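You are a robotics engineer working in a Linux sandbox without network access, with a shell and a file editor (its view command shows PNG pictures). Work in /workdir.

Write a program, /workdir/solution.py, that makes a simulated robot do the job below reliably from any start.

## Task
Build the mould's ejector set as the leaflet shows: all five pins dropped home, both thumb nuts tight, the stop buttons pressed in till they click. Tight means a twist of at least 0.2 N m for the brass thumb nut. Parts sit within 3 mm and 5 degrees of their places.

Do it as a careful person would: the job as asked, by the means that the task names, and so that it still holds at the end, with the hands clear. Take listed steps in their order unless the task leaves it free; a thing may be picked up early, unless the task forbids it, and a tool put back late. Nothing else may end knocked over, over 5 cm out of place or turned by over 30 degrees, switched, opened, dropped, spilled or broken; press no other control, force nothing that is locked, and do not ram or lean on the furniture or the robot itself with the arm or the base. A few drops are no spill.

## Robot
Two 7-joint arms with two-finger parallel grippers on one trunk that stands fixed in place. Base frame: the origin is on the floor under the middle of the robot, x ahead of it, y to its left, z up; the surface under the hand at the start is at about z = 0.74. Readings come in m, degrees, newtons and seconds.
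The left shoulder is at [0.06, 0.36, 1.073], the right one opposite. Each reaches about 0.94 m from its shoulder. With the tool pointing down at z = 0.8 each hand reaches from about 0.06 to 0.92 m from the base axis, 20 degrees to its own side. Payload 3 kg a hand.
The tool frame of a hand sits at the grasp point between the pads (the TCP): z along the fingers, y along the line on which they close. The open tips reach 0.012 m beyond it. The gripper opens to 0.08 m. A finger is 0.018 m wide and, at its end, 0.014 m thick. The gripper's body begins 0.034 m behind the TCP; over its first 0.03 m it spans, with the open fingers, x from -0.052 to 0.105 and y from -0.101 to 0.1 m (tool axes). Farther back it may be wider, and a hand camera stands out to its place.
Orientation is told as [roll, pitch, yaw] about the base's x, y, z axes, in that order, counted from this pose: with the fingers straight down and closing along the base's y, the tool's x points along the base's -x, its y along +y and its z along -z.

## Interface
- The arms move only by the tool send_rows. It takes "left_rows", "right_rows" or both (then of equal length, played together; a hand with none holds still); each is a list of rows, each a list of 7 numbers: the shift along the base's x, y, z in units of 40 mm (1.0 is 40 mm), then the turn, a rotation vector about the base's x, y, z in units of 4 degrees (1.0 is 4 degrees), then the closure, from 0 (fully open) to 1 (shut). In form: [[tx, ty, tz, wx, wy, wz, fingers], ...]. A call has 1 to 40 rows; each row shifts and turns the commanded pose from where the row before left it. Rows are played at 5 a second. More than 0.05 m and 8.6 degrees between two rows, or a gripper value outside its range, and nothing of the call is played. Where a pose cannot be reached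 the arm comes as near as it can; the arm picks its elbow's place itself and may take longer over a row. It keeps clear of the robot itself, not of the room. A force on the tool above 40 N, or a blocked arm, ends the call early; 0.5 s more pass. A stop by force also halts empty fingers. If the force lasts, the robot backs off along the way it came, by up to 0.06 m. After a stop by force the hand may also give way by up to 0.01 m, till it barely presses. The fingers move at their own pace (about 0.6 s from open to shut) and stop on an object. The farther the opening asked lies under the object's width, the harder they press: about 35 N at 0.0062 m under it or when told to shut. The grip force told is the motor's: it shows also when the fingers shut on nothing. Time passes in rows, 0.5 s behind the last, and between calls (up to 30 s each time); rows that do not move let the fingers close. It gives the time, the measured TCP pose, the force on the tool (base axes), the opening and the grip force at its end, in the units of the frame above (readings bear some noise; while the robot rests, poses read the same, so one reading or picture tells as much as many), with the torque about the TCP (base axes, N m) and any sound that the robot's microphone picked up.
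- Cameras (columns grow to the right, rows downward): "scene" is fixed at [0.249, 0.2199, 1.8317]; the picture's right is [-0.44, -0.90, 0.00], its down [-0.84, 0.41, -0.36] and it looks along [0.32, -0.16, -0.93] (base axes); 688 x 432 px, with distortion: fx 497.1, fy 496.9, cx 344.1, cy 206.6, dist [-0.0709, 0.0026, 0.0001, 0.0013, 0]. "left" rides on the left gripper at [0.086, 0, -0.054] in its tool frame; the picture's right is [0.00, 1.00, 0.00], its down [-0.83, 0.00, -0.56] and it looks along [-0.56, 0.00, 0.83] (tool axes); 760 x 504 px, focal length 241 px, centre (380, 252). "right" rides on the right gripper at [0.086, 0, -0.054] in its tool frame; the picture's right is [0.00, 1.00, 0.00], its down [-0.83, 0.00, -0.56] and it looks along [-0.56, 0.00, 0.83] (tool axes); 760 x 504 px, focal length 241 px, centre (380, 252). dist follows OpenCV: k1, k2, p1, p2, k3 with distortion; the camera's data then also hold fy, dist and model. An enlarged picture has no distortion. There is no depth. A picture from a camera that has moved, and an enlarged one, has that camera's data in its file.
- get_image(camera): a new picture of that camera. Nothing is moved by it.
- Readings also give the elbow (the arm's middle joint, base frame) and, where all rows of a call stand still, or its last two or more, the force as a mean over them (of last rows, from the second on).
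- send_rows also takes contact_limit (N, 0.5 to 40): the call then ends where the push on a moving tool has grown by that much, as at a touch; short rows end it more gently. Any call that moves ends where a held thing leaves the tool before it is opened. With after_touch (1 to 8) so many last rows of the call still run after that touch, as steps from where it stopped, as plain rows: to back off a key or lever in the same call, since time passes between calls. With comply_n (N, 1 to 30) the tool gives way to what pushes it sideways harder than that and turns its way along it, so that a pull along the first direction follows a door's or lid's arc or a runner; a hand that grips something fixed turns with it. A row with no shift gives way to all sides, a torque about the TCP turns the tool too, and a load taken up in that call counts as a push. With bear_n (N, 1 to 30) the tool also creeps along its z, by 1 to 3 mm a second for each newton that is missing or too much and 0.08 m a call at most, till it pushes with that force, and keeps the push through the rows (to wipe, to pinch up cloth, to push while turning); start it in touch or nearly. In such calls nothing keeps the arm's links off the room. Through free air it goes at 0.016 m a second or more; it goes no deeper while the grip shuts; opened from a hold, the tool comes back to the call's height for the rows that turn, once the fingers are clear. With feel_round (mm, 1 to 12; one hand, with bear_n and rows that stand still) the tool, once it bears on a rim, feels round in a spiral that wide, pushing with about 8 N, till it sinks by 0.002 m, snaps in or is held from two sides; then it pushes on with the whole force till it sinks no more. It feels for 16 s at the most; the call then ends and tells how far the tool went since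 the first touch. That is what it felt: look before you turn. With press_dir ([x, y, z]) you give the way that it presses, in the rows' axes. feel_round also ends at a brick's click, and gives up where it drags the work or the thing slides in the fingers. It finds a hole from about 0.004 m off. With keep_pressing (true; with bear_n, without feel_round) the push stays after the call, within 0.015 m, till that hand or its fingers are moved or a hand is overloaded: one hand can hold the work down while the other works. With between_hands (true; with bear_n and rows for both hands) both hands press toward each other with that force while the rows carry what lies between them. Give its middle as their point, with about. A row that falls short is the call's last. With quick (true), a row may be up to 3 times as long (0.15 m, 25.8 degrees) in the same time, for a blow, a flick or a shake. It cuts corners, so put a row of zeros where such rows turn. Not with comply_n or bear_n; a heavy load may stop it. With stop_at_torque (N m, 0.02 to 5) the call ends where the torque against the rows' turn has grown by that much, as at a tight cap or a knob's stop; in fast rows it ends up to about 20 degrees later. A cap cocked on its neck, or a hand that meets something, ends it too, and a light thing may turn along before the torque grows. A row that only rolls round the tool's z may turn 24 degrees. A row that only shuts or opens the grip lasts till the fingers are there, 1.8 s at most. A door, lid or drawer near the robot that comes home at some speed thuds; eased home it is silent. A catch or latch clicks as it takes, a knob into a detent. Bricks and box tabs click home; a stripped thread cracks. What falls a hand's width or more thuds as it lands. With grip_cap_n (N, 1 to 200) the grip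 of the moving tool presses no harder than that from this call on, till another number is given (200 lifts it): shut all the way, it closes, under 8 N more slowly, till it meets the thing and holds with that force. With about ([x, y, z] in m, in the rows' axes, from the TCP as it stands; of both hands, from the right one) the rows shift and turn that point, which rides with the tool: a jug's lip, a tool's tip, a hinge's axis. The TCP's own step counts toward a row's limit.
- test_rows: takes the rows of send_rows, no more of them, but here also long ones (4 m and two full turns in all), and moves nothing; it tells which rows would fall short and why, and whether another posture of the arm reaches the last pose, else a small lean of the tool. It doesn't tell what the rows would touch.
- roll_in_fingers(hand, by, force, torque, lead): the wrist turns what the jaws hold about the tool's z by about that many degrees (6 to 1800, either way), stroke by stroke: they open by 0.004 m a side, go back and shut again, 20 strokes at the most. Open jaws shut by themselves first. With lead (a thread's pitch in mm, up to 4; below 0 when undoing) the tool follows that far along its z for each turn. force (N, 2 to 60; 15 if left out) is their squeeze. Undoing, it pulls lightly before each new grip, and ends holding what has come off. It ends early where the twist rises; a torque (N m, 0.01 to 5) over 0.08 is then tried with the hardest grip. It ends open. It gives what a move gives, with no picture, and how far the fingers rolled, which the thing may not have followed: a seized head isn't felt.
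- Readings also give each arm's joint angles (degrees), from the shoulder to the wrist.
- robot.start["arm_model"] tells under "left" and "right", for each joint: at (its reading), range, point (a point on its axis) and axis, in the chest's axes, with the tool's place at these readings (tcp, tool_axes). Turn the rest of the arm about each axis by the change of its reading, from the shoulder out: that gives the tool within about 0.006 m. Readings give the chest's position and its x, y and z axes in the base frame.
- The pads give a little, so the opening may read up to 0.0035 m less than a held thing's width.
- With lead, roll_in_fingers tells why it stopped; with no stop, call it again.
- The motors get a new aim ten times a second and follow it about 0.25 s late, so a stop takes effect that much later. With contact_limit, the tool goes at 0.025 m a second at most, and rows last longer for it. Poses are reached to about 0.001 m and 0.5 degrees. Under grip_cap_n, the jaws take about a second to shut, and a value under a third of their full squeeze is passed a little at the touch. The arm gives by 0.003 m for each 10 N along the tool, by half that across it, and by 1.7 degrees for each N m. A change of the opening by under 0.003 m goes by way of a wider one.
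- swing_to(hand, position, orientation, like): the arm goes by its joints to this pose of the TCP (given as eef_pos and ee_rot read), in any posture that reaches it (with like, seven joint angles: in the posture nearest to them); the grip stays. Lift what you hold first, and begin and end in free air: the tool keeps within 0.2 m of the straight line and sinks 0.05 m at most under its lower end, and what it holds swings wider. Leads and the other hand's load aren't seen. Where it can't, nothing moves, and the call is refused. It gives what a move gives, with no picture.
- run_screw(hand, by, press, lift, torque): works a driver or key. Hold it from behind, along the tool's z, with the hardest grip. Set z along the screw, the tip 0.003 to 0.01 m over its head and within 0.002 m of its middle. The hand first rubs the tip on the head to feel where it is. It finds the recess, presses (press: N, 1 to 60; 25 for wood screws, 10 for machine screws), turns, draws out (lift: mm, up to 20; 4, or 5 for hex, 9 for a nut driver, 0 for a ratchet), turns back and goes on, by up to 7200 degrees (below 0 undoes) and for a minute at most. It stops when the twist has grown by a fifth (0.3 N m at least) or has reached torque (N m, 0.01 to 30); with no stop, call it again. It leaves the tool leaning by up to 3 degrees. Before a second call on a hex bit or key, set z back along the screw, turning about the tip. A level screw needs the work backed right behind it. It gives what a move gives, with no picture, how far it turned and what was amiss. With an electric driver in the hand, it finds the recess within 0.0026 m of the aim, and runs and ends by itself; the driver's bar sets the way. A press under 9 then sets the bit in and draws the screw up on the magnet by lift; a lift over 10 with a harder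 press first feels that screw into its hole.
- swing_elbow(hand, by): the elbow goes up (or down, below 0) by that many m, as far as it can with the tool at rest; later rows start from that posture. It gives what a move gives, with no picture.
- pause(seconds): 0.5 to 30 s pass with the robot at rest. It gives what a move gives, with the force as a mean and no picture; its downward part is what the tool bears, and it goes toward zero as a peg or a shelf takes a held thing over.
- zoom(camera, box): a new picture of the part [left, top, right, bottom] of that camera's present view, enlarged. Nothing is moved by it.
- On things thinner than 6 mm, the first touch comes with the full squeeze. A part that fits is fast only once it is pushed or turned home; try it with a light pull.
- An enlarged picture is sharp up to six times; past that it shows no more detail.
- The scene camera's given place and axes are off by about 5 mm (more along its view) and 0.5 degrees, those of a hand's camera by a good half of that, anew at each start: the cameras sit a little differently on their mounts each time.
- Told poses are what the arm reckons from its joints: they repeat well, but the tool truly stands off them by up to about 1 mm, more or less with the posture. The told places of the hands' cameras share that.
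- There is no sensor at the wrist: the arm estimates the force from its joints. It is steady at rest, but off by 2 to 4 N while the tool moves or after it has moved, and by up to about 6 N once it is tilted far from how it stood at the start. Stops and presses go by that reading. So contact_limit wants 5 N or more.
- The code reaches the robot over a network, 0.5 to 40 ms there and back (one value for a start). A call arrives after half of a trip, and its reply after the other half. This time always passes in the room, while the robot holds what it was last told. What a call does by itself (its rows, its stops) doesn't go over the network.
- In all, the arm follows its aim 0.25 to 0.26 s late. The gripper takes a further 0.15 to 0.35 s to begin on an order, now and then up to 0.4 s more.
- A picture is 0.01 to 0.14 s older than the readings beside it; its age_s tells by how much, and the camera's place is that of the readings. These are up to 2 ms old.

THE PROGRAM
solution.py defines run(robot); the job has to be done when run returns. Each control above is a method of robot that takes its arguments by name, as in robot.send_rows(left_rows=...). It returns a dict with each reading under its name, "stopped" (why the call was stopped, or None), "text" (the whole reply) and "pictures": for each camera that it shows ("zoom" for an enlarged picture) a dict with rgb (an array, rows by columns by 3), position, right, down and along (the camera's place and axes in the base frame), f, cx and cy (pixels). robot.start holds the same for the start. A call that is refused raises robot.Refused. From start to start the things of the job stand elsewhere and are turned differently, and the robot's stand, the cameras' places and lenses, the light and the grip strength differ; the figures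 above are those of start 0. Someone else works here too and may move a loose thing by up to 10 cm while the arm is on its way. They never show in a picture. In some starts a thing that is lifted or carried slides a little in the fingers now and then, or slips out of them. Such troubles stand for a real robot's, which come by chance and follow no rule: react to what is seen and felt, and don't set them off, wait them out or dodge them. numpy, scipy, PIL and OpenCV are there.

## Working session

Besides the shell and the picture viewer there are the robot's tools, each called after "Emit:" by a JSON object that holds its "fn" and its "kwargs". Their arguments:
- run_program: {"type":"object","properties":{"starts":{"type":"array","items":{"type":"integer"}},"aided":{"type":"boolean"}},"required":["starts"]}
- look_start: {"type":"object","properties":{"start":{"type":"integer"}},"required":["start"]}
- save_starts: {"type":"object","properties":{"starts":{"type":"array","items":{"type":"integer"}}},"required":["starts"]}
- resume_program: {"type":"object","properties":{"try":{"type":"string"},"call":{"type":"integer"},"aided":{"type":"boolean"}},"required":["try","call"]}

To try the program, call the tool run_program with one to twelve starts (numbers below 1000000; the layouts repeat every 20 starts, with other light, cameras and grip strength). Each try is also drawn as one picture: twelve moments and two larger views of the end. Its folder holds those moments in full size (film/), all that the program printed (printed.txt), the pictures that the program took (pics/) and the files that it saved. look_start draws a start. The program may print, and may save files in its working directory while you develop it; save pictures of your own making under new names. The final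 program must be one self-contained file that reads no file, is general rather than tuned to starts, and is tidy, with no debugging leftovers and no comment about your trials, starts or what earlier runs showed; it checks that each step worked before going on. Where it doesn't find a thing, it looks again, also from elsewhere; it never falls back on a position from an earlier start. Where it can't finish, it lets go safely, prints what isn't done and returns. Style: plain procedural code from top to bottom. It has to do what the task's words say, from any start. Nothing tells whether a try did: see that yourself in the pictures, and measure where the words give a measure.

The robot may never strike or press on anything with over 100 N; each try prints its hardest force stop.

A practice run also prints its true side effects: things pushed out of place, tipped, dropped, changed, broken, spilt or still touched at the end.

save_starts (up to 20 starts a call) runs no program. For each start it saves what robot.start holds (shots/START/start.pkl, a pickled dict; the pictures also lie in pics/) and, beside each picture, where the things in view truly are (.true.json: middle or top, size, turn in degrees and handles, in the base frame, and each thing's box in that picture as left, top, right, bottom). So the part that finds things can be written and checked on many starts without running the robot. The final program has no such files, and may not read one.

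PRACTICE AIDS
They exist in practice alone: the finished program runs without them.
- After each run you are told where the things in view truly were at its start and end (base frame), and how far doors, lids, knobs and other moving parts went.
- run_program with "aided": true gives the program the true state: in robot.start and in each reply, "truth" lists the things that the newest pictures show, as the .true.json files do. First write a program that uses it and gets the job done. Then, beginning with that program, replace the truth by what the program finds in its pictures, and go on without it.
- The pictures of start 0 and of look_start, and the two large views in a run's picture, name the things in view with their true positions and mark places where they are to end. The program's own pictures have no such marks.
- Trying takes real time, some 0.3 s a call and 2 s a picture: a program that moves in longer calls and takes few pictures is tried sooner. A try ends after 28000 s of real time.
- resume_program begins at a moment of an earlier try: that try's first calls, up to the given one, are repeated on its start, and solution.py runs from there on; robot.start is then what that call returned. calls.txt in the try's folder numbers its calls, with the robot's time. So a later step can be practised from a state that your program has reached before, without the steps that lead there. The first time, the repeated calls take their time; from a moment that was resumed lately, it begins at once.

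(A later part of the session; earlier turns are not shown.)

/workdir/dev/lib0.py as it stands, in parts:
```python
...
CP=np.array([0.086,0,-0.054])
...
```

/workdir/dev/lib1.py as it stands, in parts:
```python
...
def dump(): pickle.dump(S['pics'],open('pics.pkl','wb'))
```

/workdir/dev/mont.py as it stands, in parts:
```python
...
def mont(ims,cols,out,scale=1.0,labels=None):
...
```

```bash
cd /workdir; ls; ls dev runs; cat dev/lib0.py; cat dev/lib1.py; cat dev/ba.py; cat dev/lay.py; cat dev/mont.py
```

```text
dev
pics
runs
shots
solution.py
start0
dev:
ba.py
ba2.py
ba3.py
calR.pkl
hand.py
lay.py
lib0.py
lib1.py
mont.py

runs:
002_start0
003_start0
004_start0
005_start0
006_start0
007_start0
008_start0
009_start0
010_start0
011_start0
012_start0
013_start0
014_start0
015_start0
016_start0
import numpy as np, pickle, cv2
from scipy.spatial.transform import Rotation as Rot
S={}
DOWN=np.diag([-1.,1,-1])
CP=np.array([0.086,0,-0.054])
def pose(hand):
    st=S['st']
    return np.array(st[hand+'_eef_pos']), Rot.from_euler('xyz',st[hand+'_ee_rot'],degrees=True).as_matrix()@DOWN
def ori(yaw,pitch=0,roll=0):
    return Rot.from_euler('xyz',[roll,pitch,yaw],degrees=True).as_matrix()@DOWN
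def send(hand,rows,**k):
    S['st']=S['robot'].send_rows(**{hand+'_rows':[[float(x) for x in r] for r in rows]},**k)
    return S['st']
def brief(hand,tag=''):
    st=S['st']
    print(tag,st['clock'],st[hand+'_eef_pos'],st[hand+'_ee_rot'],'F',st[hand+'_contact_force'],'T',st[hand+'_ft_torque'],'w',st[hand+'_width'],st[hand+'_grip_force'],[l for l in st['text'].split('\n') if not l.startswith(('left','right','clock','chest'))])
def move(hand,p,R=None,g=None,step=0.04,rest=1,**k):
    if g is None: g=S.get('g'+hand,0)
    S['g'+hand]=g
    cur,R0=pose(hand)
    if R is None: R=R0
    d=np.array(p)-cur; w=Rot.from_matrix(R@R0.T).as_rotvec(degrees=True)
    n=int(max(np.ceil(np.linalg.norm(d)/step),np.ceil(np.linalg.norm(w)/8),1))
    return send(hand,[list(d/n/0.04)+list(w/n/4)+[g]]*n+[[0]*6+[g]]*rest,**k)
def proj(pic,P):
    d=np.atleast_2d(P)-pic['position']
    z=d@pic['along']
    return np.c_[pic['cx']+pic['f']*(d@pic['right'])/z, pic['cy']+pic['f']*(d@pic['down'])/z]
def cam(hand):
    p,R=pose(hand)
    return dict(position=p+R@CP,right=R@[0,1,0],down=R@[-0.826,0,-0.563],along=R@[-0.563,0,0.826],f=241,cx=380,cy=252)
def snap(hand,P,rad,tag):
    c=cam(hand); u,v=proj(c,P)[0]; r=241*rad/((np.array(P)-c['position'])@c['along'])
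    box=[int(max(0,u-r*1.5)),int(max(0,v-r)),int(min(760,u+r*1.5)),int(min(504,v+r))]
    r=S['robot'].zoom(camera=hand,box=box)
    pic=r['pictures']['zoom']; pic['tcp']=pose(hand); pic['hand']=hand; pic['box']=box
    S.setdefault('pics',{})[tag]=pic
    return pic
def aim(hand,P,dist,yaw,pitch):
    R=ori(yaw,pitch)
    al=R@[-0.563,0,0.826]
    move(hand,np.array(P)-al*dist-R@CP,R)
from scipy.optimize import least_squares
np.set_printoptions(precision=2,suppress=True,linewidth=150)
CAL={'right':np.array([0.55,-0.07,-0.79,0.23,0.16,0.25]),'left':np.array([-2.3,0.3,0,0,-0.2,0.08])}
def axes(p):
    A=np.array([p['right'],p['down'],p['along']]); u,s,v=np.linalg.svd(A); return u@v
def corr(p,c):
    A=axes(p); q=dict(p)
    q['position']=p['position']+A.T@c[:3]/1000
    q['right'],q['down'],q['along']=Rot.from_rotvec(c[3:6],degrees=True).as_matrix().T@A
    return q
def pj(pic,X):
    d=np.asarray(X)-pic['position']; z=d@pic['along']
    return np.stack([pic['cx']+pic['f']*(d@pic['right'])/z, pic['cy']+pic['f']*(d@pic['down'])/z],-1)
def samp(img,uv):
    return cv2.remap(img.astype(np.float32),(uv[...,0]-.5).astype(np.float32),(uv[...,1]-.5).astype(np.float32),cv2.INTER_LINEAR)
def circ(pic,c,r,sign=1,ch=None,w=0.0025):
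    img=pic['rgb'].astype(np.float32); img=img.mean(2) if ch is None else img[...,ch]
    a=np.linspace(0,2*np.pi,48,endpoint=False); e=np.c_[np.cos(a),np.sin(a),0*a]
    c=np.array(c,float)
    for it in range(4):
        rs=r+np.linspace(-w,w,61)
        pr=samp(img,pj(pic,c+e[:,None]*rs[None,:,None]))
        g=sign*np.gradient(cv2.GaussianBlur(pr,(0,0),2,sigmaY=0.01),axis=1)
        k=g.argmax(1); pts=c+e*rs[k][:,None]
        s=least_squares(lambda q:(np.hypot(*(pts[:,:2]-q[:2]).T)-r)*1000,[c[0],c[1]],loss='cauchy',f_scale=0.2)
        c[:2]=s.x[:2]; w=max(w*0.6,0.001)
    return c,np.median(abs(s.fun))
def settle(hand,p,R,tip=np.zeros(3)):
    for i in range(4):
        c,R0=pose(hand)
        e=(np.array(p)+R@tip)-(c+R0@tip)
        if np.linalg.norm(e[:2])<0.00035 and abs(e[2])<0.0006: break
        move(hand,c+0.6*e,R0)
    print('settle',i,e*1000)
def grip(hand,w,**k):
    g=float(np.clip(1-w/0.08,0,1)); S['g'+hand]=g
    send(hand,[[0]*6+[g]],**k); send(hand,[[0]*6+[g]]*3); brief(hand,'grip')
def up(hand,z):
    p,R=pose(hand); move(hand,[p[0],p[1],z],R,step=0.02)
def down(hand,z,lim=8,step=0.004):
    p,R=pose(hand); move(hand,[p[0],p[1],z],R,step=step,contact_limit=lim); brief(hand,'down %.4f'%z)
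def look(hand,P,rad,tag): return corr(snap(hand,P,rad,tag),CAL[hand])
def held(hand,tag,z=0.01,rad=0.03):
    p,R=pose(hand); return look(hand,p+R@[0,0,z],rad,tag)
CORE=np.array([0.51146,0.08266,0.8131]); CY=122.15
def core(x,y,z=0): return CORE+Rot.from_euler('z',CY,degrees=True).apply([x,y,z])/1000
def pick(hand,p,yaw,z,w0,tag,hz=0.93,**k):
    R=ori(yaw); up(hand,max(hz,pose(hand)[0][2])); move(hand,[p[0],p[1],hz],R,g=1-w0/0.08)
    move(hand,[p[0],p[1],z+0.03],R); settle(hand,[p[0],p[1],z+0.03],R); down(hand,z); grip(hand,0,**k)
    up(hand,hz); brief(hand,'lifted')
def dump(): pickle.dump(S['pics'],open('pics.pkl','wb'))
import pickle,cv2,numpy as np,sys
sys.path.insert(0,'dev')
from mont import mont
from scipy.spatial.transform import Rotation as Rot
from scipy.optimize import least_squares
np.set_printoptions(precision=2,suppress=True,linewidth=150)
P=pickle.load(open('runs/003_start0/pics.pkl','rb'))
def axes(p):
    A=np.array([p['right'],p['down'],p['along']]); u,s,v=np.linalg.svd(A); return u@v
def corr(p,c):
    A=axes(p); q=dict(p)
    q['position']=p['position']+A.T@c[:3]/1000
    A=Rot.from_rotvec(c[3:6],degrees=True).as_matrix().T@A
    q['right'],q['down'],q['along']=A
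    if len(c)>6:
        q['f']=p['f']*(1+c[6]/100)
    return q
def proj(pic,X):
    d=np.asarray(X)-pic['position']; z=d@pic['along']
    return np.stack([pic['cx']+pic['f']*(d@pic['right'])/z, pic['cy']+pic['f']*(d@pic['down'])/z],-1)
def back(pic,uv,z):
    uv=np.asarray(uv,float)
    d=pic['along']+((uv[...,:1]-pic['cx'])*pic['right']+(uv[...,1:]-pic['cy'])*pic['down'])/pic['f']
    return pic['position']+d*((z-pic['position'][2])/d[...,2:])
def samp(img,uv):
    return cv2.remap(img.astype(np.float32),(uv[...,0]-.5).astype(np.float32),(uv[...,1]-.5).astype(np.float32),cv2.INTER_LINEAR)
def rect(pic,c,yaw,hx,hy,res):
    ex=np.array([np.cos(yaw),np.sin(yaw),0]); ey=np.array([-np.sin(yaw),np.cos(yaw),0])
    xs=np.arange(-hx,hx+1e-9,res); ys=np.arange(hy,-hy-1e-9,-res)
    X=np.array(c)+xs[None,:,None]*ex+ys[:,None,None]*ey
    return samp(pic['rgb'],proj(pic,X))
def circ(pic,c,r,sign=1,ch=None,w=0.0015):
    img=pic['rgb'].astype(np.float32); img=img.mean(2) if ch is None else img[...,ch]
    a=np.linspace(0,2*np.pi,48,endpoint=False); e=np.c_[np.cos(a),np.sin(a),0*a]
    c=np.array(c,float)
    for it in range(3):
        rs=r+np.linspace(-w,w,61)
        pr=samp(img,proj(pic,c+e[:,None]*rs[None,:,None]))
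        g=sign*np.gradient(cv2.GaussianBlur(pr,(0,0),2,sigmaY=0.01),axis=1)
        k=g.argmax(1); pts=c+e*rs[k][:,None]
        s=least_squares(lambda q:(np.hypot(*(pts[:,:2]-q[:2]).T)-q[2])*1000,[c[0],c[1],r],loss='cauchy',f_scale=0.1)
        c[:2]=s.x[:2]; r=s.x[2]
    return c,r,np.median(abs(s.fun))
def blobs(pic,c,z,rad=0.06,thr=30):
    im=rect(pic,[c[0],c[1],z],0,rad,rad,0.00025).max(2)
    n,l,st,ce=cv2.connectedComponentsWithStats((im<thr).astype(np.uint8))
    return [np.array([c[0]-rad+ce[i,0]*0.00025,c[1]+rad-ce[i,1]*0.00025,z]) for i in range(1,n) if 300<st[i,4]<2500 and st[i,4]>0.65*st[i,2]*st[i,3]]
if __name__=='__main__':
    yaw=np.radians(122); C=np.array([0.511,0.082,0.805]); Rz=Rot.from_euler('z',yaw).as_matrix()
    obs=[]
    for k in P:
        if not k.startswith('core'): continue
        for b in blobs(P[k],C,C[2]):
            c,r,e=circ(P[k],b,0.0045)
            l=Rz.T@(c-C)*1000
            idx=0 if abs(l[0])<15 else 1+(l[0]>0)*2+(l[1]>0)
            if e<0.08: obs.append((k,idx,proj(P[k],c),r))
    print(len(obs))
    def res(x):
        return np.concatenate([(proj(corr(P[k],x[:7]),x[7+3*i:10+3*i]/1000)-uv)/P[k]['f']*250 for k,i,uv,r in obs])
    x0=np.r_[np.zeros(7),np.concatenate([C*1000+Rz@[a,b,0] for a,b in ((0,0),(-35,-15),(-35,15),(35,-15),(35,15))])]
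    s=least_squares(res,x0); print('cal',s.x[:7],'rms mm',np.sqrt((s.fun**2).mean()))
    H=s.x[7:].reshape(5,3); print(H); print((H-H[0])@Rz)
    rr=s.fun.reshape(-1,2)
    for k in P:
        m=[j for j,o in enumerate(obs) if o[0]==k]
        if m: print(k,rr[m].mean(0),rr[m].std(0),[round(circ(corr(P[k],s.x[:7]),H[obs[j][1]]/1000,0.0045)[1]*2000,2) for j in m],[obs[j][1] for j in m])
    pickle.dump((s.x[:7],H),open('dev/calR.pkl','wb'))
import json,pickle,numpy as np,cv2,sys
sys.path.insert(0,'dev')
from mont import mont
def things(s):
    th={}
    for c in ['scene','left','right']:
        for t in json.load(open(f'shots/{s}/pics/000_{c}.true.json'))['things']:
            th[(t['name'],tuple(t['centre']))]=t
    return list(th.values())
def box(c,yaw,x0,x1,y0,y1):
    a=np.radians(yaw); R=np.array([[np.cos(a),-np.sin(a)],[np.sin(a),np.cos(a)]])
    return np.array([[x0,y0],[x1,y0],[x1,y1],[x0,y1]])@R.T+np.array(c[:2])
def gap(A,B):
    best=-9
    for Q in (A,B):
        for i in range(2):
            e=Q[i+1]-Q[i]; n=np.array([-e[1],e[0]])/np.hypot(*e)
            a=A@n;b=B@n; best=max(best,a.min()-b.max(),b.min()-a.max())
    return best
if __name__=='__main__':
  ims=[]
  for s in range(20):
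    T=things(s); im=np.full((330,600,3),255,np.uint8)
    px=lambda Q:np.int32(np.c_[(0.6-Q[:,1])*500,(0.9-Q[:,0])*500])
    for t in T:
        t['poly']=box(t['centre'],t['yaw'],-t['size'][0]/2,t['size'][0]/2,-t['size'][1]/2,t['size'][1]/2)
        col={'red':(255,0,0),'gre':(0,160,0),'die':(0,0,255),'bra':(200,150,0)}.get(t['name'][:3],(90,90,90))
        cv2.fillPoly(im,[px(t['poly'])],col)
    out=[]
    for t in T:
        if t['name'][:3] in('red','gre'):
            best={}
            for off in (0,0.02,-0.02,0.04,-0.04,0.06,-0.06):
              for fl in (0,180):
                a=np.radians(t['yaw']); c=np.array(t['centre'][:2])+off*np.array([np.cos(a),np.sin(a)])
                H=[box(c,t['yaw']+fl,-0.033,0.033,-0.103,0.103),box(c,t['yaw']+fl,-0.107,0,-0.025,0.025)]
                g=min((gap(h,o['poly']),o['name'][:5]) for h in H for o in T if o['foot_top_z'][1]>0.786)
                if abs(off) not in best or g>best[abs(off)]: best[abs(off)]=g
            out.append(t['name'][:3]+' '+' '.join(f"{int(v[0]*1000)}{v[1][0]}" for k,v in best.items()))
        if t['name'][:3] in('die','bra'):
            ok=0
            for y in range(0,360,10):
                H=[box(t['centre'],y,-0.033,0.033,-0.103,0.103),box(t['centre'],y,-0.107,0,-0.025,0.025)]
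                g=min(gap(h,o['poly']) for h in H for o in T if o['foot_top_z'][1]>0.786)
                ok+=g>0.005
            out.append(f"{t['name'][:3]}{ok}")
    print(s,len(T),out); ims.append(im)
  mont(ims,4,'pics/m.png',0.8,list(range(20)))
import sys,pickle,cv2,numpy as np
def mont(ims,cols,out,scale=1.0,labels=None):
    ims=[cv2.resize(i,None,fx=scale,fy=scale,interpolation=cv2.INTER_AREA) for i in ims]
    h=max(i.shape[0] for i in ims); w=max(i.shape[1] for i in ims)
    rows=(len(ims)+cols-1)//cols
    W=np.zeros((rows*h,cols*w,3),np.uint8)
    for k,i in enumerate(ims):
        i=i.copy()
        if i.ndim==2: i=np.dstack([i]*3)
        if labels: cv2.putText(i,str(labels[k]),(4,14),0,0.5,(255,255,0),1,cv2.LINE_AA)
        W[k//cols*h:k//cols*h+i.shape[0],k%cols*w:k%cols*w+i.shape[1]]=i
    cv2.imwrite(out,W[...,::-1])
if __name__=='__main__':
    P=pickle.load(open(sys.argv[1],'rb'))
    keys=[k for k in P if any(k.startswith(a) for a in sys.argv[4:])]
    mont([P[k]['rgb'] for k in keys],int(sys.argv[2]),'pics/m.png',float(sys.argv[3]),keys)
```

View /workdir/start0/pics/000_scene.png

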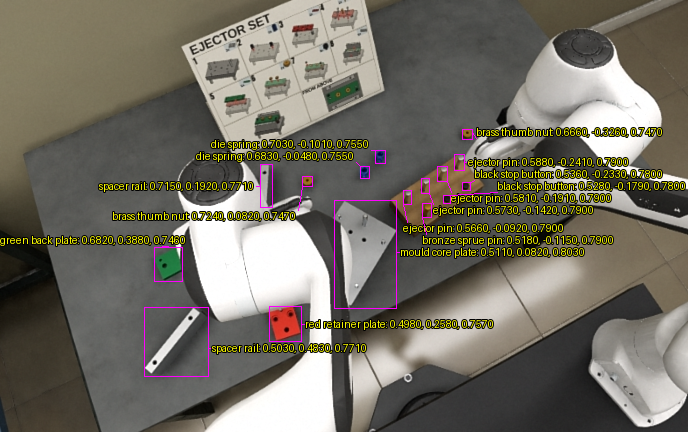

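```bash
cd /workdir; python3 dev/lay.py; cp pics/m.png pics/lay.png; python3 - <<'E'
import pickle,sys
sys.path.insert(0,'dev')
from mont import mont
ims=[]
for s in range(20):
    d=pickle.load(open(f'shots/{s}/start.pkl','rb'))
    ims.append(d['pictures']['left']['rgb'])
    print(s,d['left_eef_pos'],d['left_ee_rot'],d['right_eef_pos'],d['right_ee_rot'],d['chest position'])
mont(ims,4,'pics/m.png',0.5,list(range(20)))
print(d.keys())
E
cat shots/0/pics/000_left.true.json | head -60
```

```text
0 16 ['die20', 'die36', 'red -38m -26m -13m 0m', 'gre 30s 39s 57s 58s', 'bra8', 'bra22']
1 16 ['die15', 'die7', 'red 95s 109m 95m 81m', 'gre 8s 28s 17s 20s', 'bra11', 'bra18']
2 16 ['die36', 'die36', 'red -36m -34m -24m -4m', 'gre 65m 74m 92m 74s', 'bra7', 'bra36']
3 16 ['die36', 'die5', 'red 29s 29s 29s 29s', 'gre 191s 209s 227s 244s', 'bra16', 'bra13']
4 16 ['die0', 'die1', 'red -28m -18m -9m 0m', 'gre 31m 26s 21m 20m', 'bra10', 'bra36']
5 16 ['die36', 'die21', 'red -30m -19m -8m 2m', 'gre 18s 22s 25s 23m', 'bra36', 'bra36']
6 16 ['die17', 'die3', 'red 16m 21m 25m 29m', 'gre 45s 34s 22s 10s', 'bra3', 'bra10']
7 16 ['die12', 'die30', 'red -12m -4m 3m 10m', 'gre 33m 33m 34s 33m', 'bra36', 'bra13']
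8 16 ['die28', 'die18', 'red 37m 43m 52m 62m', 'gre -5s 0s 5s 11s', 'bra36', 'bra3']
9 16 ['die21', 'die8', 'red 41s 61s 63s 63s', 'gre 29s 47s 66s 84s', 'bra36', 'bra15']
10 16 ['die6', 'die14', 'red -18m 1m 21m 41m', 'gre 85s 104s 104m 90m', 'bra36', 'bra36']
11 16 ['die21', 'die36', 'red 68s 68s 68s 75s', 'gre 40s 38s 31s 50s', 'bra20', 'bra13']
12 16 ['die36', 'die36', 'red -12s 7s 27s 32s', 'gre 48s 68s 87s 107s', 'bra36', 'bra10']
13 16 ['die3', 'die36', 'red -9m 10m 30m 50m', 'gre -33s -13s 6s 26s', 'bra14', 'bra36']
14 16 ['die15', 'die36', 'red 12l 29l 49l 50s', 'gre 118m 136m 133s 113s', 'bra36', 'bra10']
15 16 ['die36', 'die19', 'red -17m -12m -6m -1m', 'gre 23s 38s 52s 67s', 'bra1', 'bra7']
16 16 ['die0', 'die20', 'red -27m -23m -19m -15m', 'gre 71s 67s 75s 84s', 'bra36', 'bra36']
17 16 ['die36', 'die36', 'red 28s 48s 38s 18s', 'gre 5m 6m 7m 8m', 'bra36', 'bra36']
18 16 ['die36', 'die1', 'red -8s 4s 24s 40s', 'gre 178s 194s 210s 226s', 'bra36', 'bra18']
19 16 ['die36', 'die28', 'red 57s 57s 57s 57s', 'gre -13s -12s 5s 25s', 'bra3', 'bra10']
0 [0.5049, 0.248, 1.0761] [0.0, 0.0, 0.0] [0.4724, -0.2141, 1.0702] [0.0, -0.1, 0.0] [-0.0001, 0.0001, 1.0729]
1 [0.6143, 0.1838, 1.121] [0.0, 0.0, 0.0] [0.512, -0.2434, 1.0572] [0.0, 0.0, -0.1] [-0.0, 0.0001, 1.073]
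2 [0.5536, 0.1123, 1.0655] [0.0, 0.0, 0.0] [0.5398, -0.3205, 1.0343] [0.0, 0.0, 0.0] [0.0001, -0.0, 1.0729]
3 [0.4069, 0.055, 1.1153] [0.0, 0.0, 0.0] [0.5077, -0.3493, 1.1195] [0.0, 0.0, 0.0] [0.0, -0.0, 1.073]
4 [0.5102, 0.1881, 1.1312] [0.0, 0.0, -0.1] [0.512, -0.248, 1.0706] [0.0, 0.0, -0.1] [-0.0001, 0.0001, 1.0731]
5 [0.4998, 0.1779, 1.114] [0.0, 0.0, -0.1] [0.4932, -0.3021, 1.0672] [0.0, 0.0, 0.0] [0.0, -0.0, 1.0728]
6 [0.6271, 0.1284, 1.1045] [0.0, 0.0, 0.0] [0.4613, -0.2689, 1.1291] [0.0, 0.0, 0.0] [0.0001, 0.0, 1.0731]
7 [0.5532, 0.0142, 1.0698] [0.0, 0.0, 0.0] [0.4694, -0.4469, 1.1055] [0.1, 0.0, 0.0] [0.0001, 0.0, 1.0729]
8 [0.583, 0.2322, 1.0601] [0.0, 0.0, 0.0] [0.498, -0.3231, 1.0506] [0.0, -0.1, 0.0] [0.0001, -0.0001, 1.0729]
9 [0.6296, 0.1524, 1.106] [0.0, 0.0, 0.0] [0.5182, -0.3921, 1.095] [0.0, 0.0, 0.0] [0.0001, 0.0, 1.073]
10 [0.4986, 0.2135, 1.0347] [0.0, 0.1, -0.1] [0.5758, -0.258, 1.0385] [0.0, 0.0, 0.0] [-0.0, -0.0001, 1.0729]
11 [0.5703, 0.2065, 1.0638] [0.0, -0.1, 0.0] [0.6091, -0.2987, 1.1296] [0.0, 0.0, 0.0] [-0.0, 0.0, 1.073]
12 [0.4077, 0.0489, 1.0869] [0.0, 0.0, 0.0] [0.4344, -0.3281, 1.0892] [-0.1, 0.0, 0.1] [-0.0, 0.0001, 1.073]
13 [0.5514, 0.1113, 1.0311] [0.0, 0.0, 0.0] [0.5451, -0.3691, 1.1127] [-0.1, -0.1, -0.1] [-0.0, 0.0001, 1.073]
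14 [0.6673, 0.1617, 1.0954] [0.1, 0.0, 0.0] [0.535, -0.2859, 1.0934] [0.0, 0.0, -0.1] [-0.0001, 0.0001, 1.073]
15 [0.6389, 0.2832, 1.0288] [0.0, 0.0, 0.0] [0.5374, -0.2768, 1.0429] [0.0, 0.0, 0.1] [0.0001, -0.0001, 1.073]
16 [0.6228, 0.2075, 1.0863] [0.0, 0.0, 0.0] [0.5045, -0.2487, 1.1249] [0.1, 0.2, 0.0] [-0.0001, -0.0002, 1.0731]
17 [0.4852, -0.0008, 1.0979] [0.0, 0.0, 0.0] [0.4864, -0.4469, 1.1239] [0.0, 0.1, 0.0] [-0.0, -0.0001, 1.0729]
18 [0.4069, 0.0544, 1.0946] [0.0, 0.0, 0.0] [0.3782, -0.3631, 1.0941] [0.0, 0.0, 0.0] [0.0002, 0.0, 1.0731]
19 [0.4863, 0.2009, 1.0428] [0.0, 0.1, -0.1] [0.5642, -0.3765, 1.1079] [0.0, 0.0, 0.0] [-0.0001, -0.0001, 1.0731]
dict_keys(['stopped', 'text', 'clock', 'left_eef_pos', 'left_ee_rot', 'left_contact_force', 'left_ft_torque', 'left_width', 'left_grip_force', 'left_joint angles', 'left_elbow', 'right_eef_pos', 'right_ee_rot', 'right_contact_force', 'right_ft_torque', 'right_width', 'right_grip_force', 'right_joint angles', 'right_elbow', 'chest position', 'chest axes', 'pictures', 'arm_model'])
{"time_s": 0.0, "things": [{"name": "mould core plate", "centre": [0.511, 0.082, 0.803], "size": [0.19, 0.132, 0.126], "yaw": 122.0, "tilt": 0, "foot_top_z": [0.74, 0.866], "box": [170, 76, 347, 242]}, {"name": "ejector pin", "centre": [0.566, -0.092, 0.79], "size": [0.014, 0.014, 0.088], "yaw": -81.0, "tilt": 0, "foot_top_z": [0.746, 0.834], "box": [132, 201, 170, 224]}, {"name": "ejector pin", "centre": [0.573, -0.142, 0.79], "size": [0.014, 0.014, 0.088], "yaw": -81.0, "tilt": 0, "foot_top_z": [0.746, 0.834], "box": [100, 206, 142, 228]}, {"name": "ejector pin", "centre": [0.581, -0.191, 0.79], "size": [0.014, 0.014, 0.088], "yaw": -81.0, "tilt": 0, "foot_top_z": [0.746, 0.834], "box": [69, 210, 114, 233]}, {"name": "ejector pin", "centre":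 [0.588, -0.241, 0.79], "size": [0.014, 0.014, 0.088], "yaw": -81.0, "tilt": 0, "foot_top_z": [0.746, 0.834], "box": [39, 214, 86, 238]}, {"name": "bronze sprue pin", "centre": [0.518, -0.115, 0.79], "size": [0.016, 0.016, 0.088], "yaw": -81.0, "tilt": 0, "foot_top_z": [0.746, 0.834], "box": [92, 170, 140, 192]}, {"name": "die spring", "centre": [0.683, -0.048, 0.755], "size": [0.02, 0.02, 0.03], "yaw": 60.0, "tilt": 0, "foot_top_z": [0.74, 0.77], "box": [220, 247, 238, 264]}, {"name": "spacer rail", "centre": [0.503, 0.483, 0.771], "size": [0.15, 0.018, 0.062], "yaw": -62.0, "tilt": 0, "foot_top_z": [0.74, 0.802], "box": [484, 124, 621, 196]}, {"name": "die spring", "centre": [0.703, -0.101, 0.755], "size": [0.02, 0.02, 0.03], "yaw": -18.0, "tilt": 0, "foot_top_z": [0.74, 0.77], "box": [196, 256, 216, 272]}, {"name": "spacer rail", "centre": [0.715, 0.192, 0.771], "size": [0.15, 0.018, 0.062], "yaw": -27.0, "tilt": 0, "foot_top_z": [0.74, 0.802], "box": [333, 234, 374, 310]}, {"name": "red retainer plate", "centre": [0.498, 0.258, 0.757], "size": [0.17, 0.054, 0.035], "yaw": -8.0, "tilt": 0, "foot_top_z": [0.74, 0.775], "box": [365, 83, 419, 208]}, {"name": "green back plate", "centre": [0.682, 0.388, 0.746], "size": [0.17, 0.054, 0.012], "yaw": 94.0, "tilt": 0, "foot_top_z": [0.74, 0.752], "box": [409, 236, 502, 267]}, {"name": "brass thumb nut", "centre": [0.724, 0.082, 0.747], "size": [0.025, 0.025, 0.015], "yaw": -55.0, "tilt": 0, "foot_top_z": [0.74, 0.755], "box": [294, 264, 307, 276]}, {"name": "black stop button", "centre": [0.528, -0.179, 0.78], "size": [0.016, 0.016, 0.018], "yaw": -81.0, "tilt": 0, "foot_top_z": [0.771, 0.789], "box": [83, 175, 99, 188]}, {"name": "brass thumb nut", "centre": [0.666, -0.326, 0.747], "size": [0.025, 0.025, 0.015], "yaw": -84.0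, "tilt": 0, "foot_top_z": [0.74, 0.755], "box": [72, 240, 92, 253]}, {"name": "black stop button", "centre": [0.536, -0.233, 0.78], "size": [0.016, 0.016, 0.018], "yaw": -81.0, "tilt": 0, "foot_top_z": [0.771, 0.789], "box": [50, 181, 70, 193]}]}
```

View /workdir/pics/lay.png

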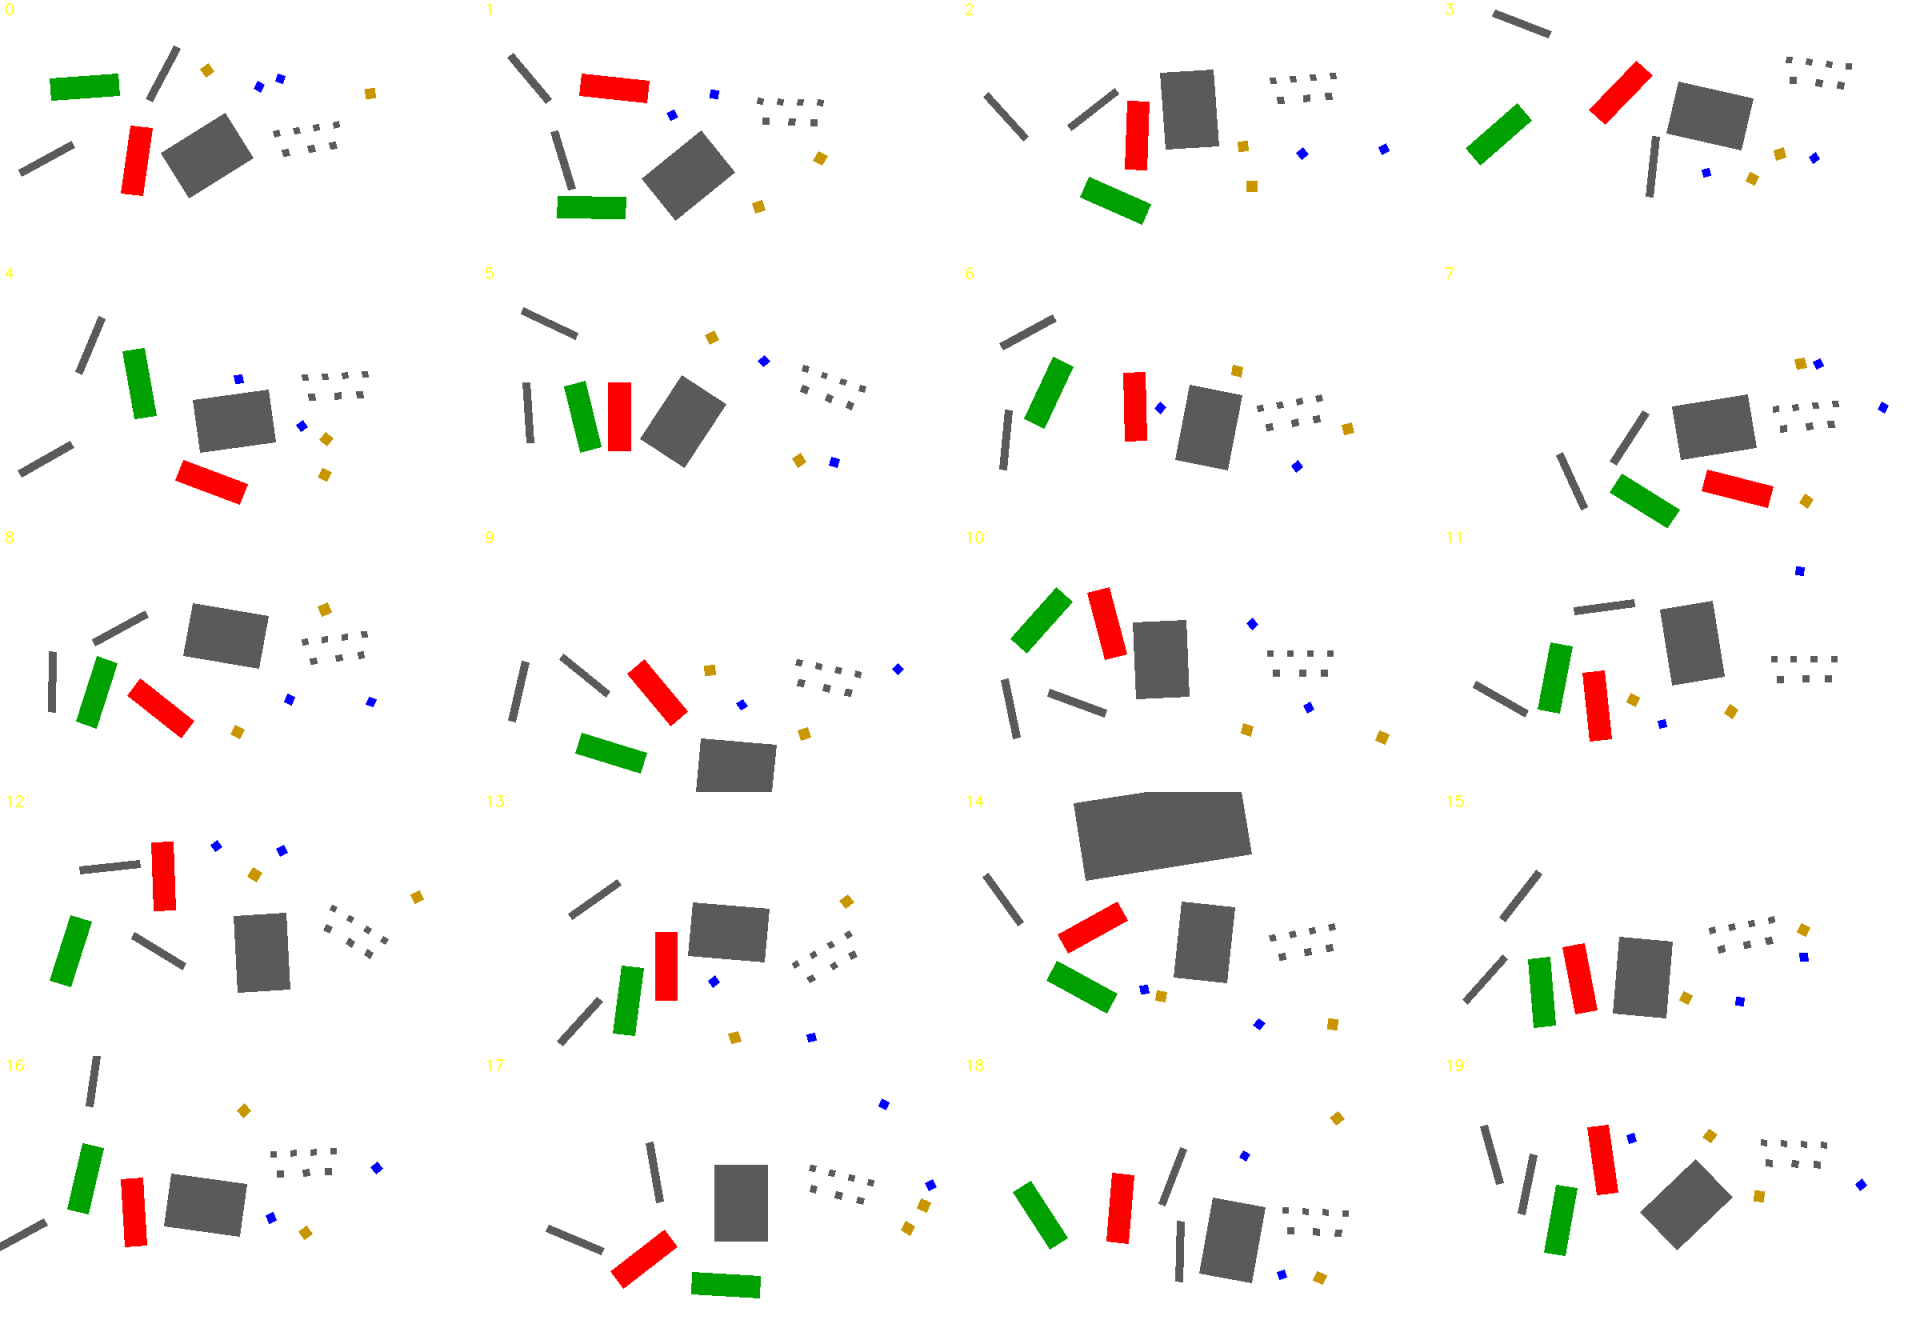

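View /workdir/pics/m.png

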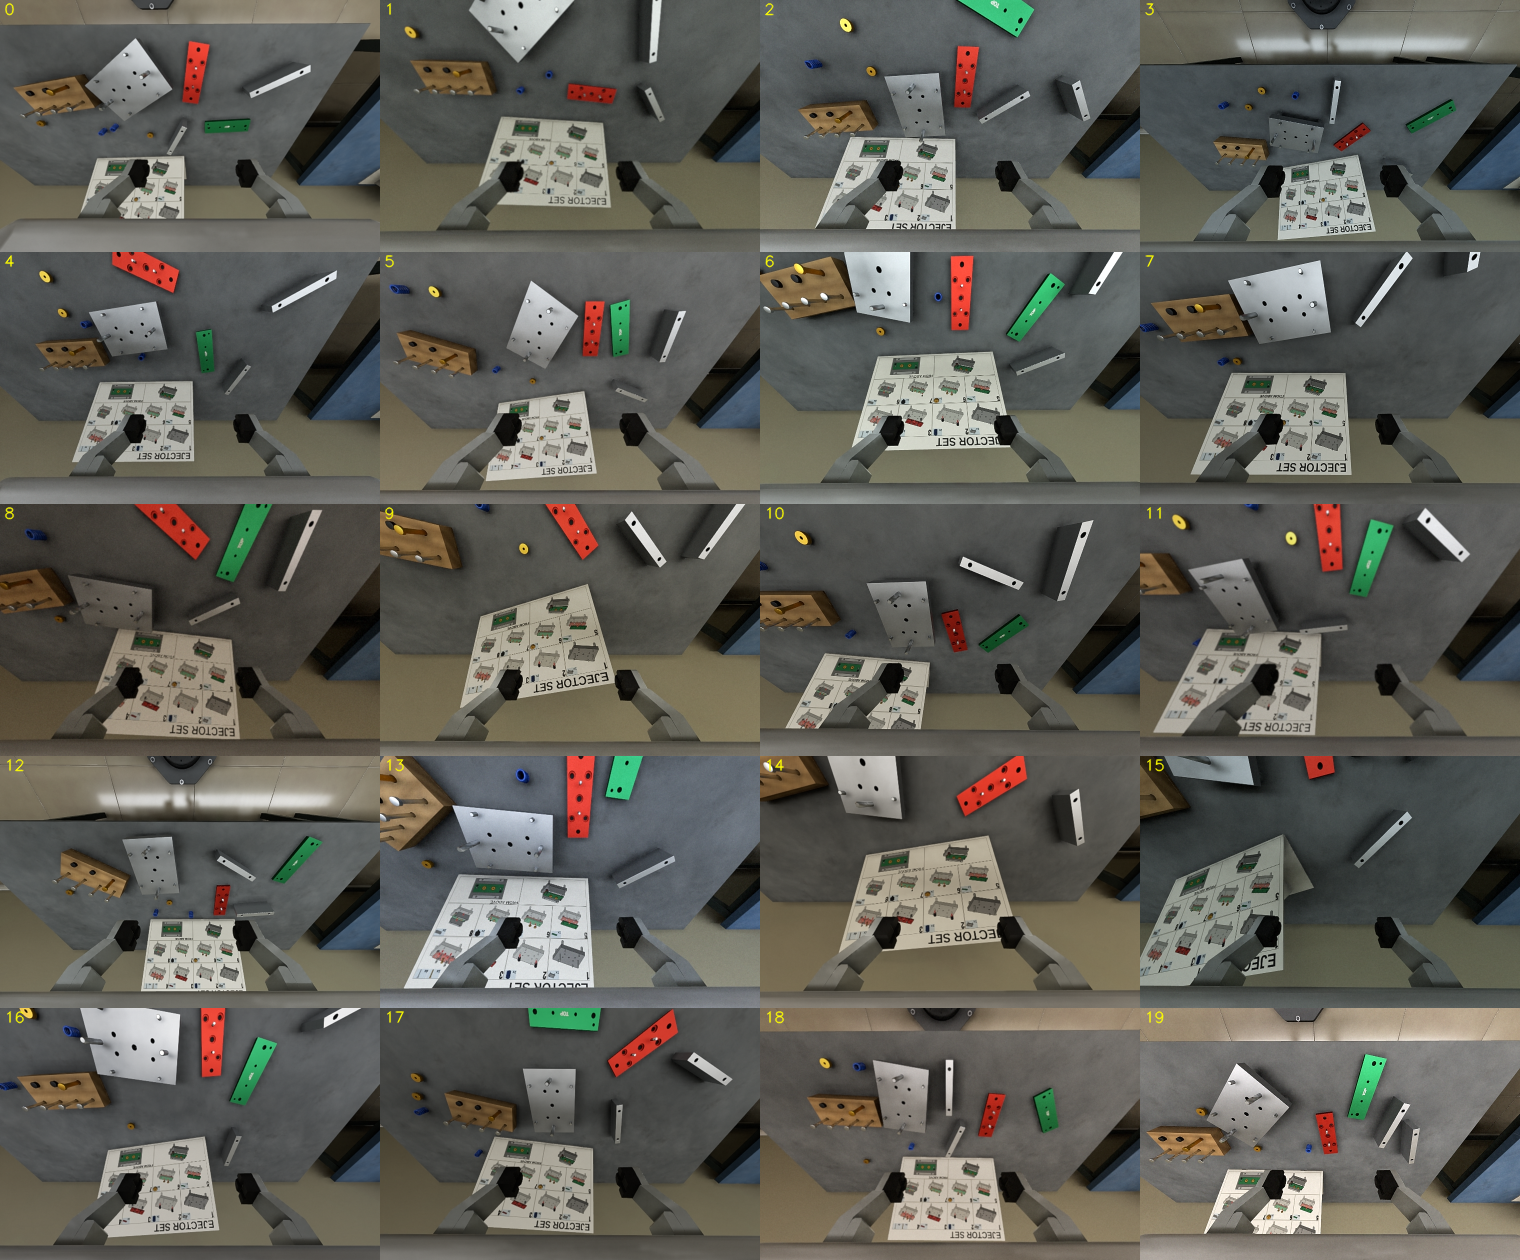

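```bash
cd /workdir; cat > solution.py <<'E'
import numpy as np, pickle, cv2, time
from scipy.spatial.transform import Rotation as Rot
DOWN=np.diag([-1.,1,-1]); CP=np.array([0.086,0,-0.054])
def ori(yaw,pitch=0): return Rot.from_euler('xyz',[0,pitch,yaw],degrees=True).as_matrix()@DOWN
def run(robot):
    st=robot.start; out={}
    def rows(h,p,R,n):
        c=np.array(st[h+'_eef_pos']); R0=Rot.from_euler('xyz',st[h+'_ee_rot'],degrees=True).as_matrix()@DOWN
        d=(p-c)/n/0.04; w=Rot.from_matrix(R@R0.T).as_rotvec(degrees=True)/n/4
        return [[*map(float,d),*map(float,w),0.]]*n+[[0.]*7]
    R=ori(0,22)
    for k,(yl,yr) in enumerate([(0.42,-0.10),(0.10,-0.42)]):
        pl=np.array([0.56,yl,1.22])-R@CP; pr=np.array([0.56,yr,1.22])-R@CP
        if k==0:
            t=robot.test_rows(left_rows=rows('left',pl,R,1)); print(t)
            t=robot.test_rows(left_rows=rows('left',pl+[0.7,0,0],R,1)); print(t)
        st=robot.send_rows(left_rows=rows('left',pl,R,14),right_rows=rows('right',pr,R,14))
        print(st['stopped'],np.array(st['left_eef_pos'])-pl,np.array(st['right_eef_pos'])-pr)
        for h in ('left','right'):
            p=robot.get_image(camera=h)['pictures'][h]; out[f'{h}{k}']=p
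            p=robot.zoom(camera=h,box=[140,20,620,338])['pictures']['zoom']; out[f'{h}{k}z']=p
    pickle.dump(out,open('pics.pkl','wb'))
E
```

```text
(no output)
```

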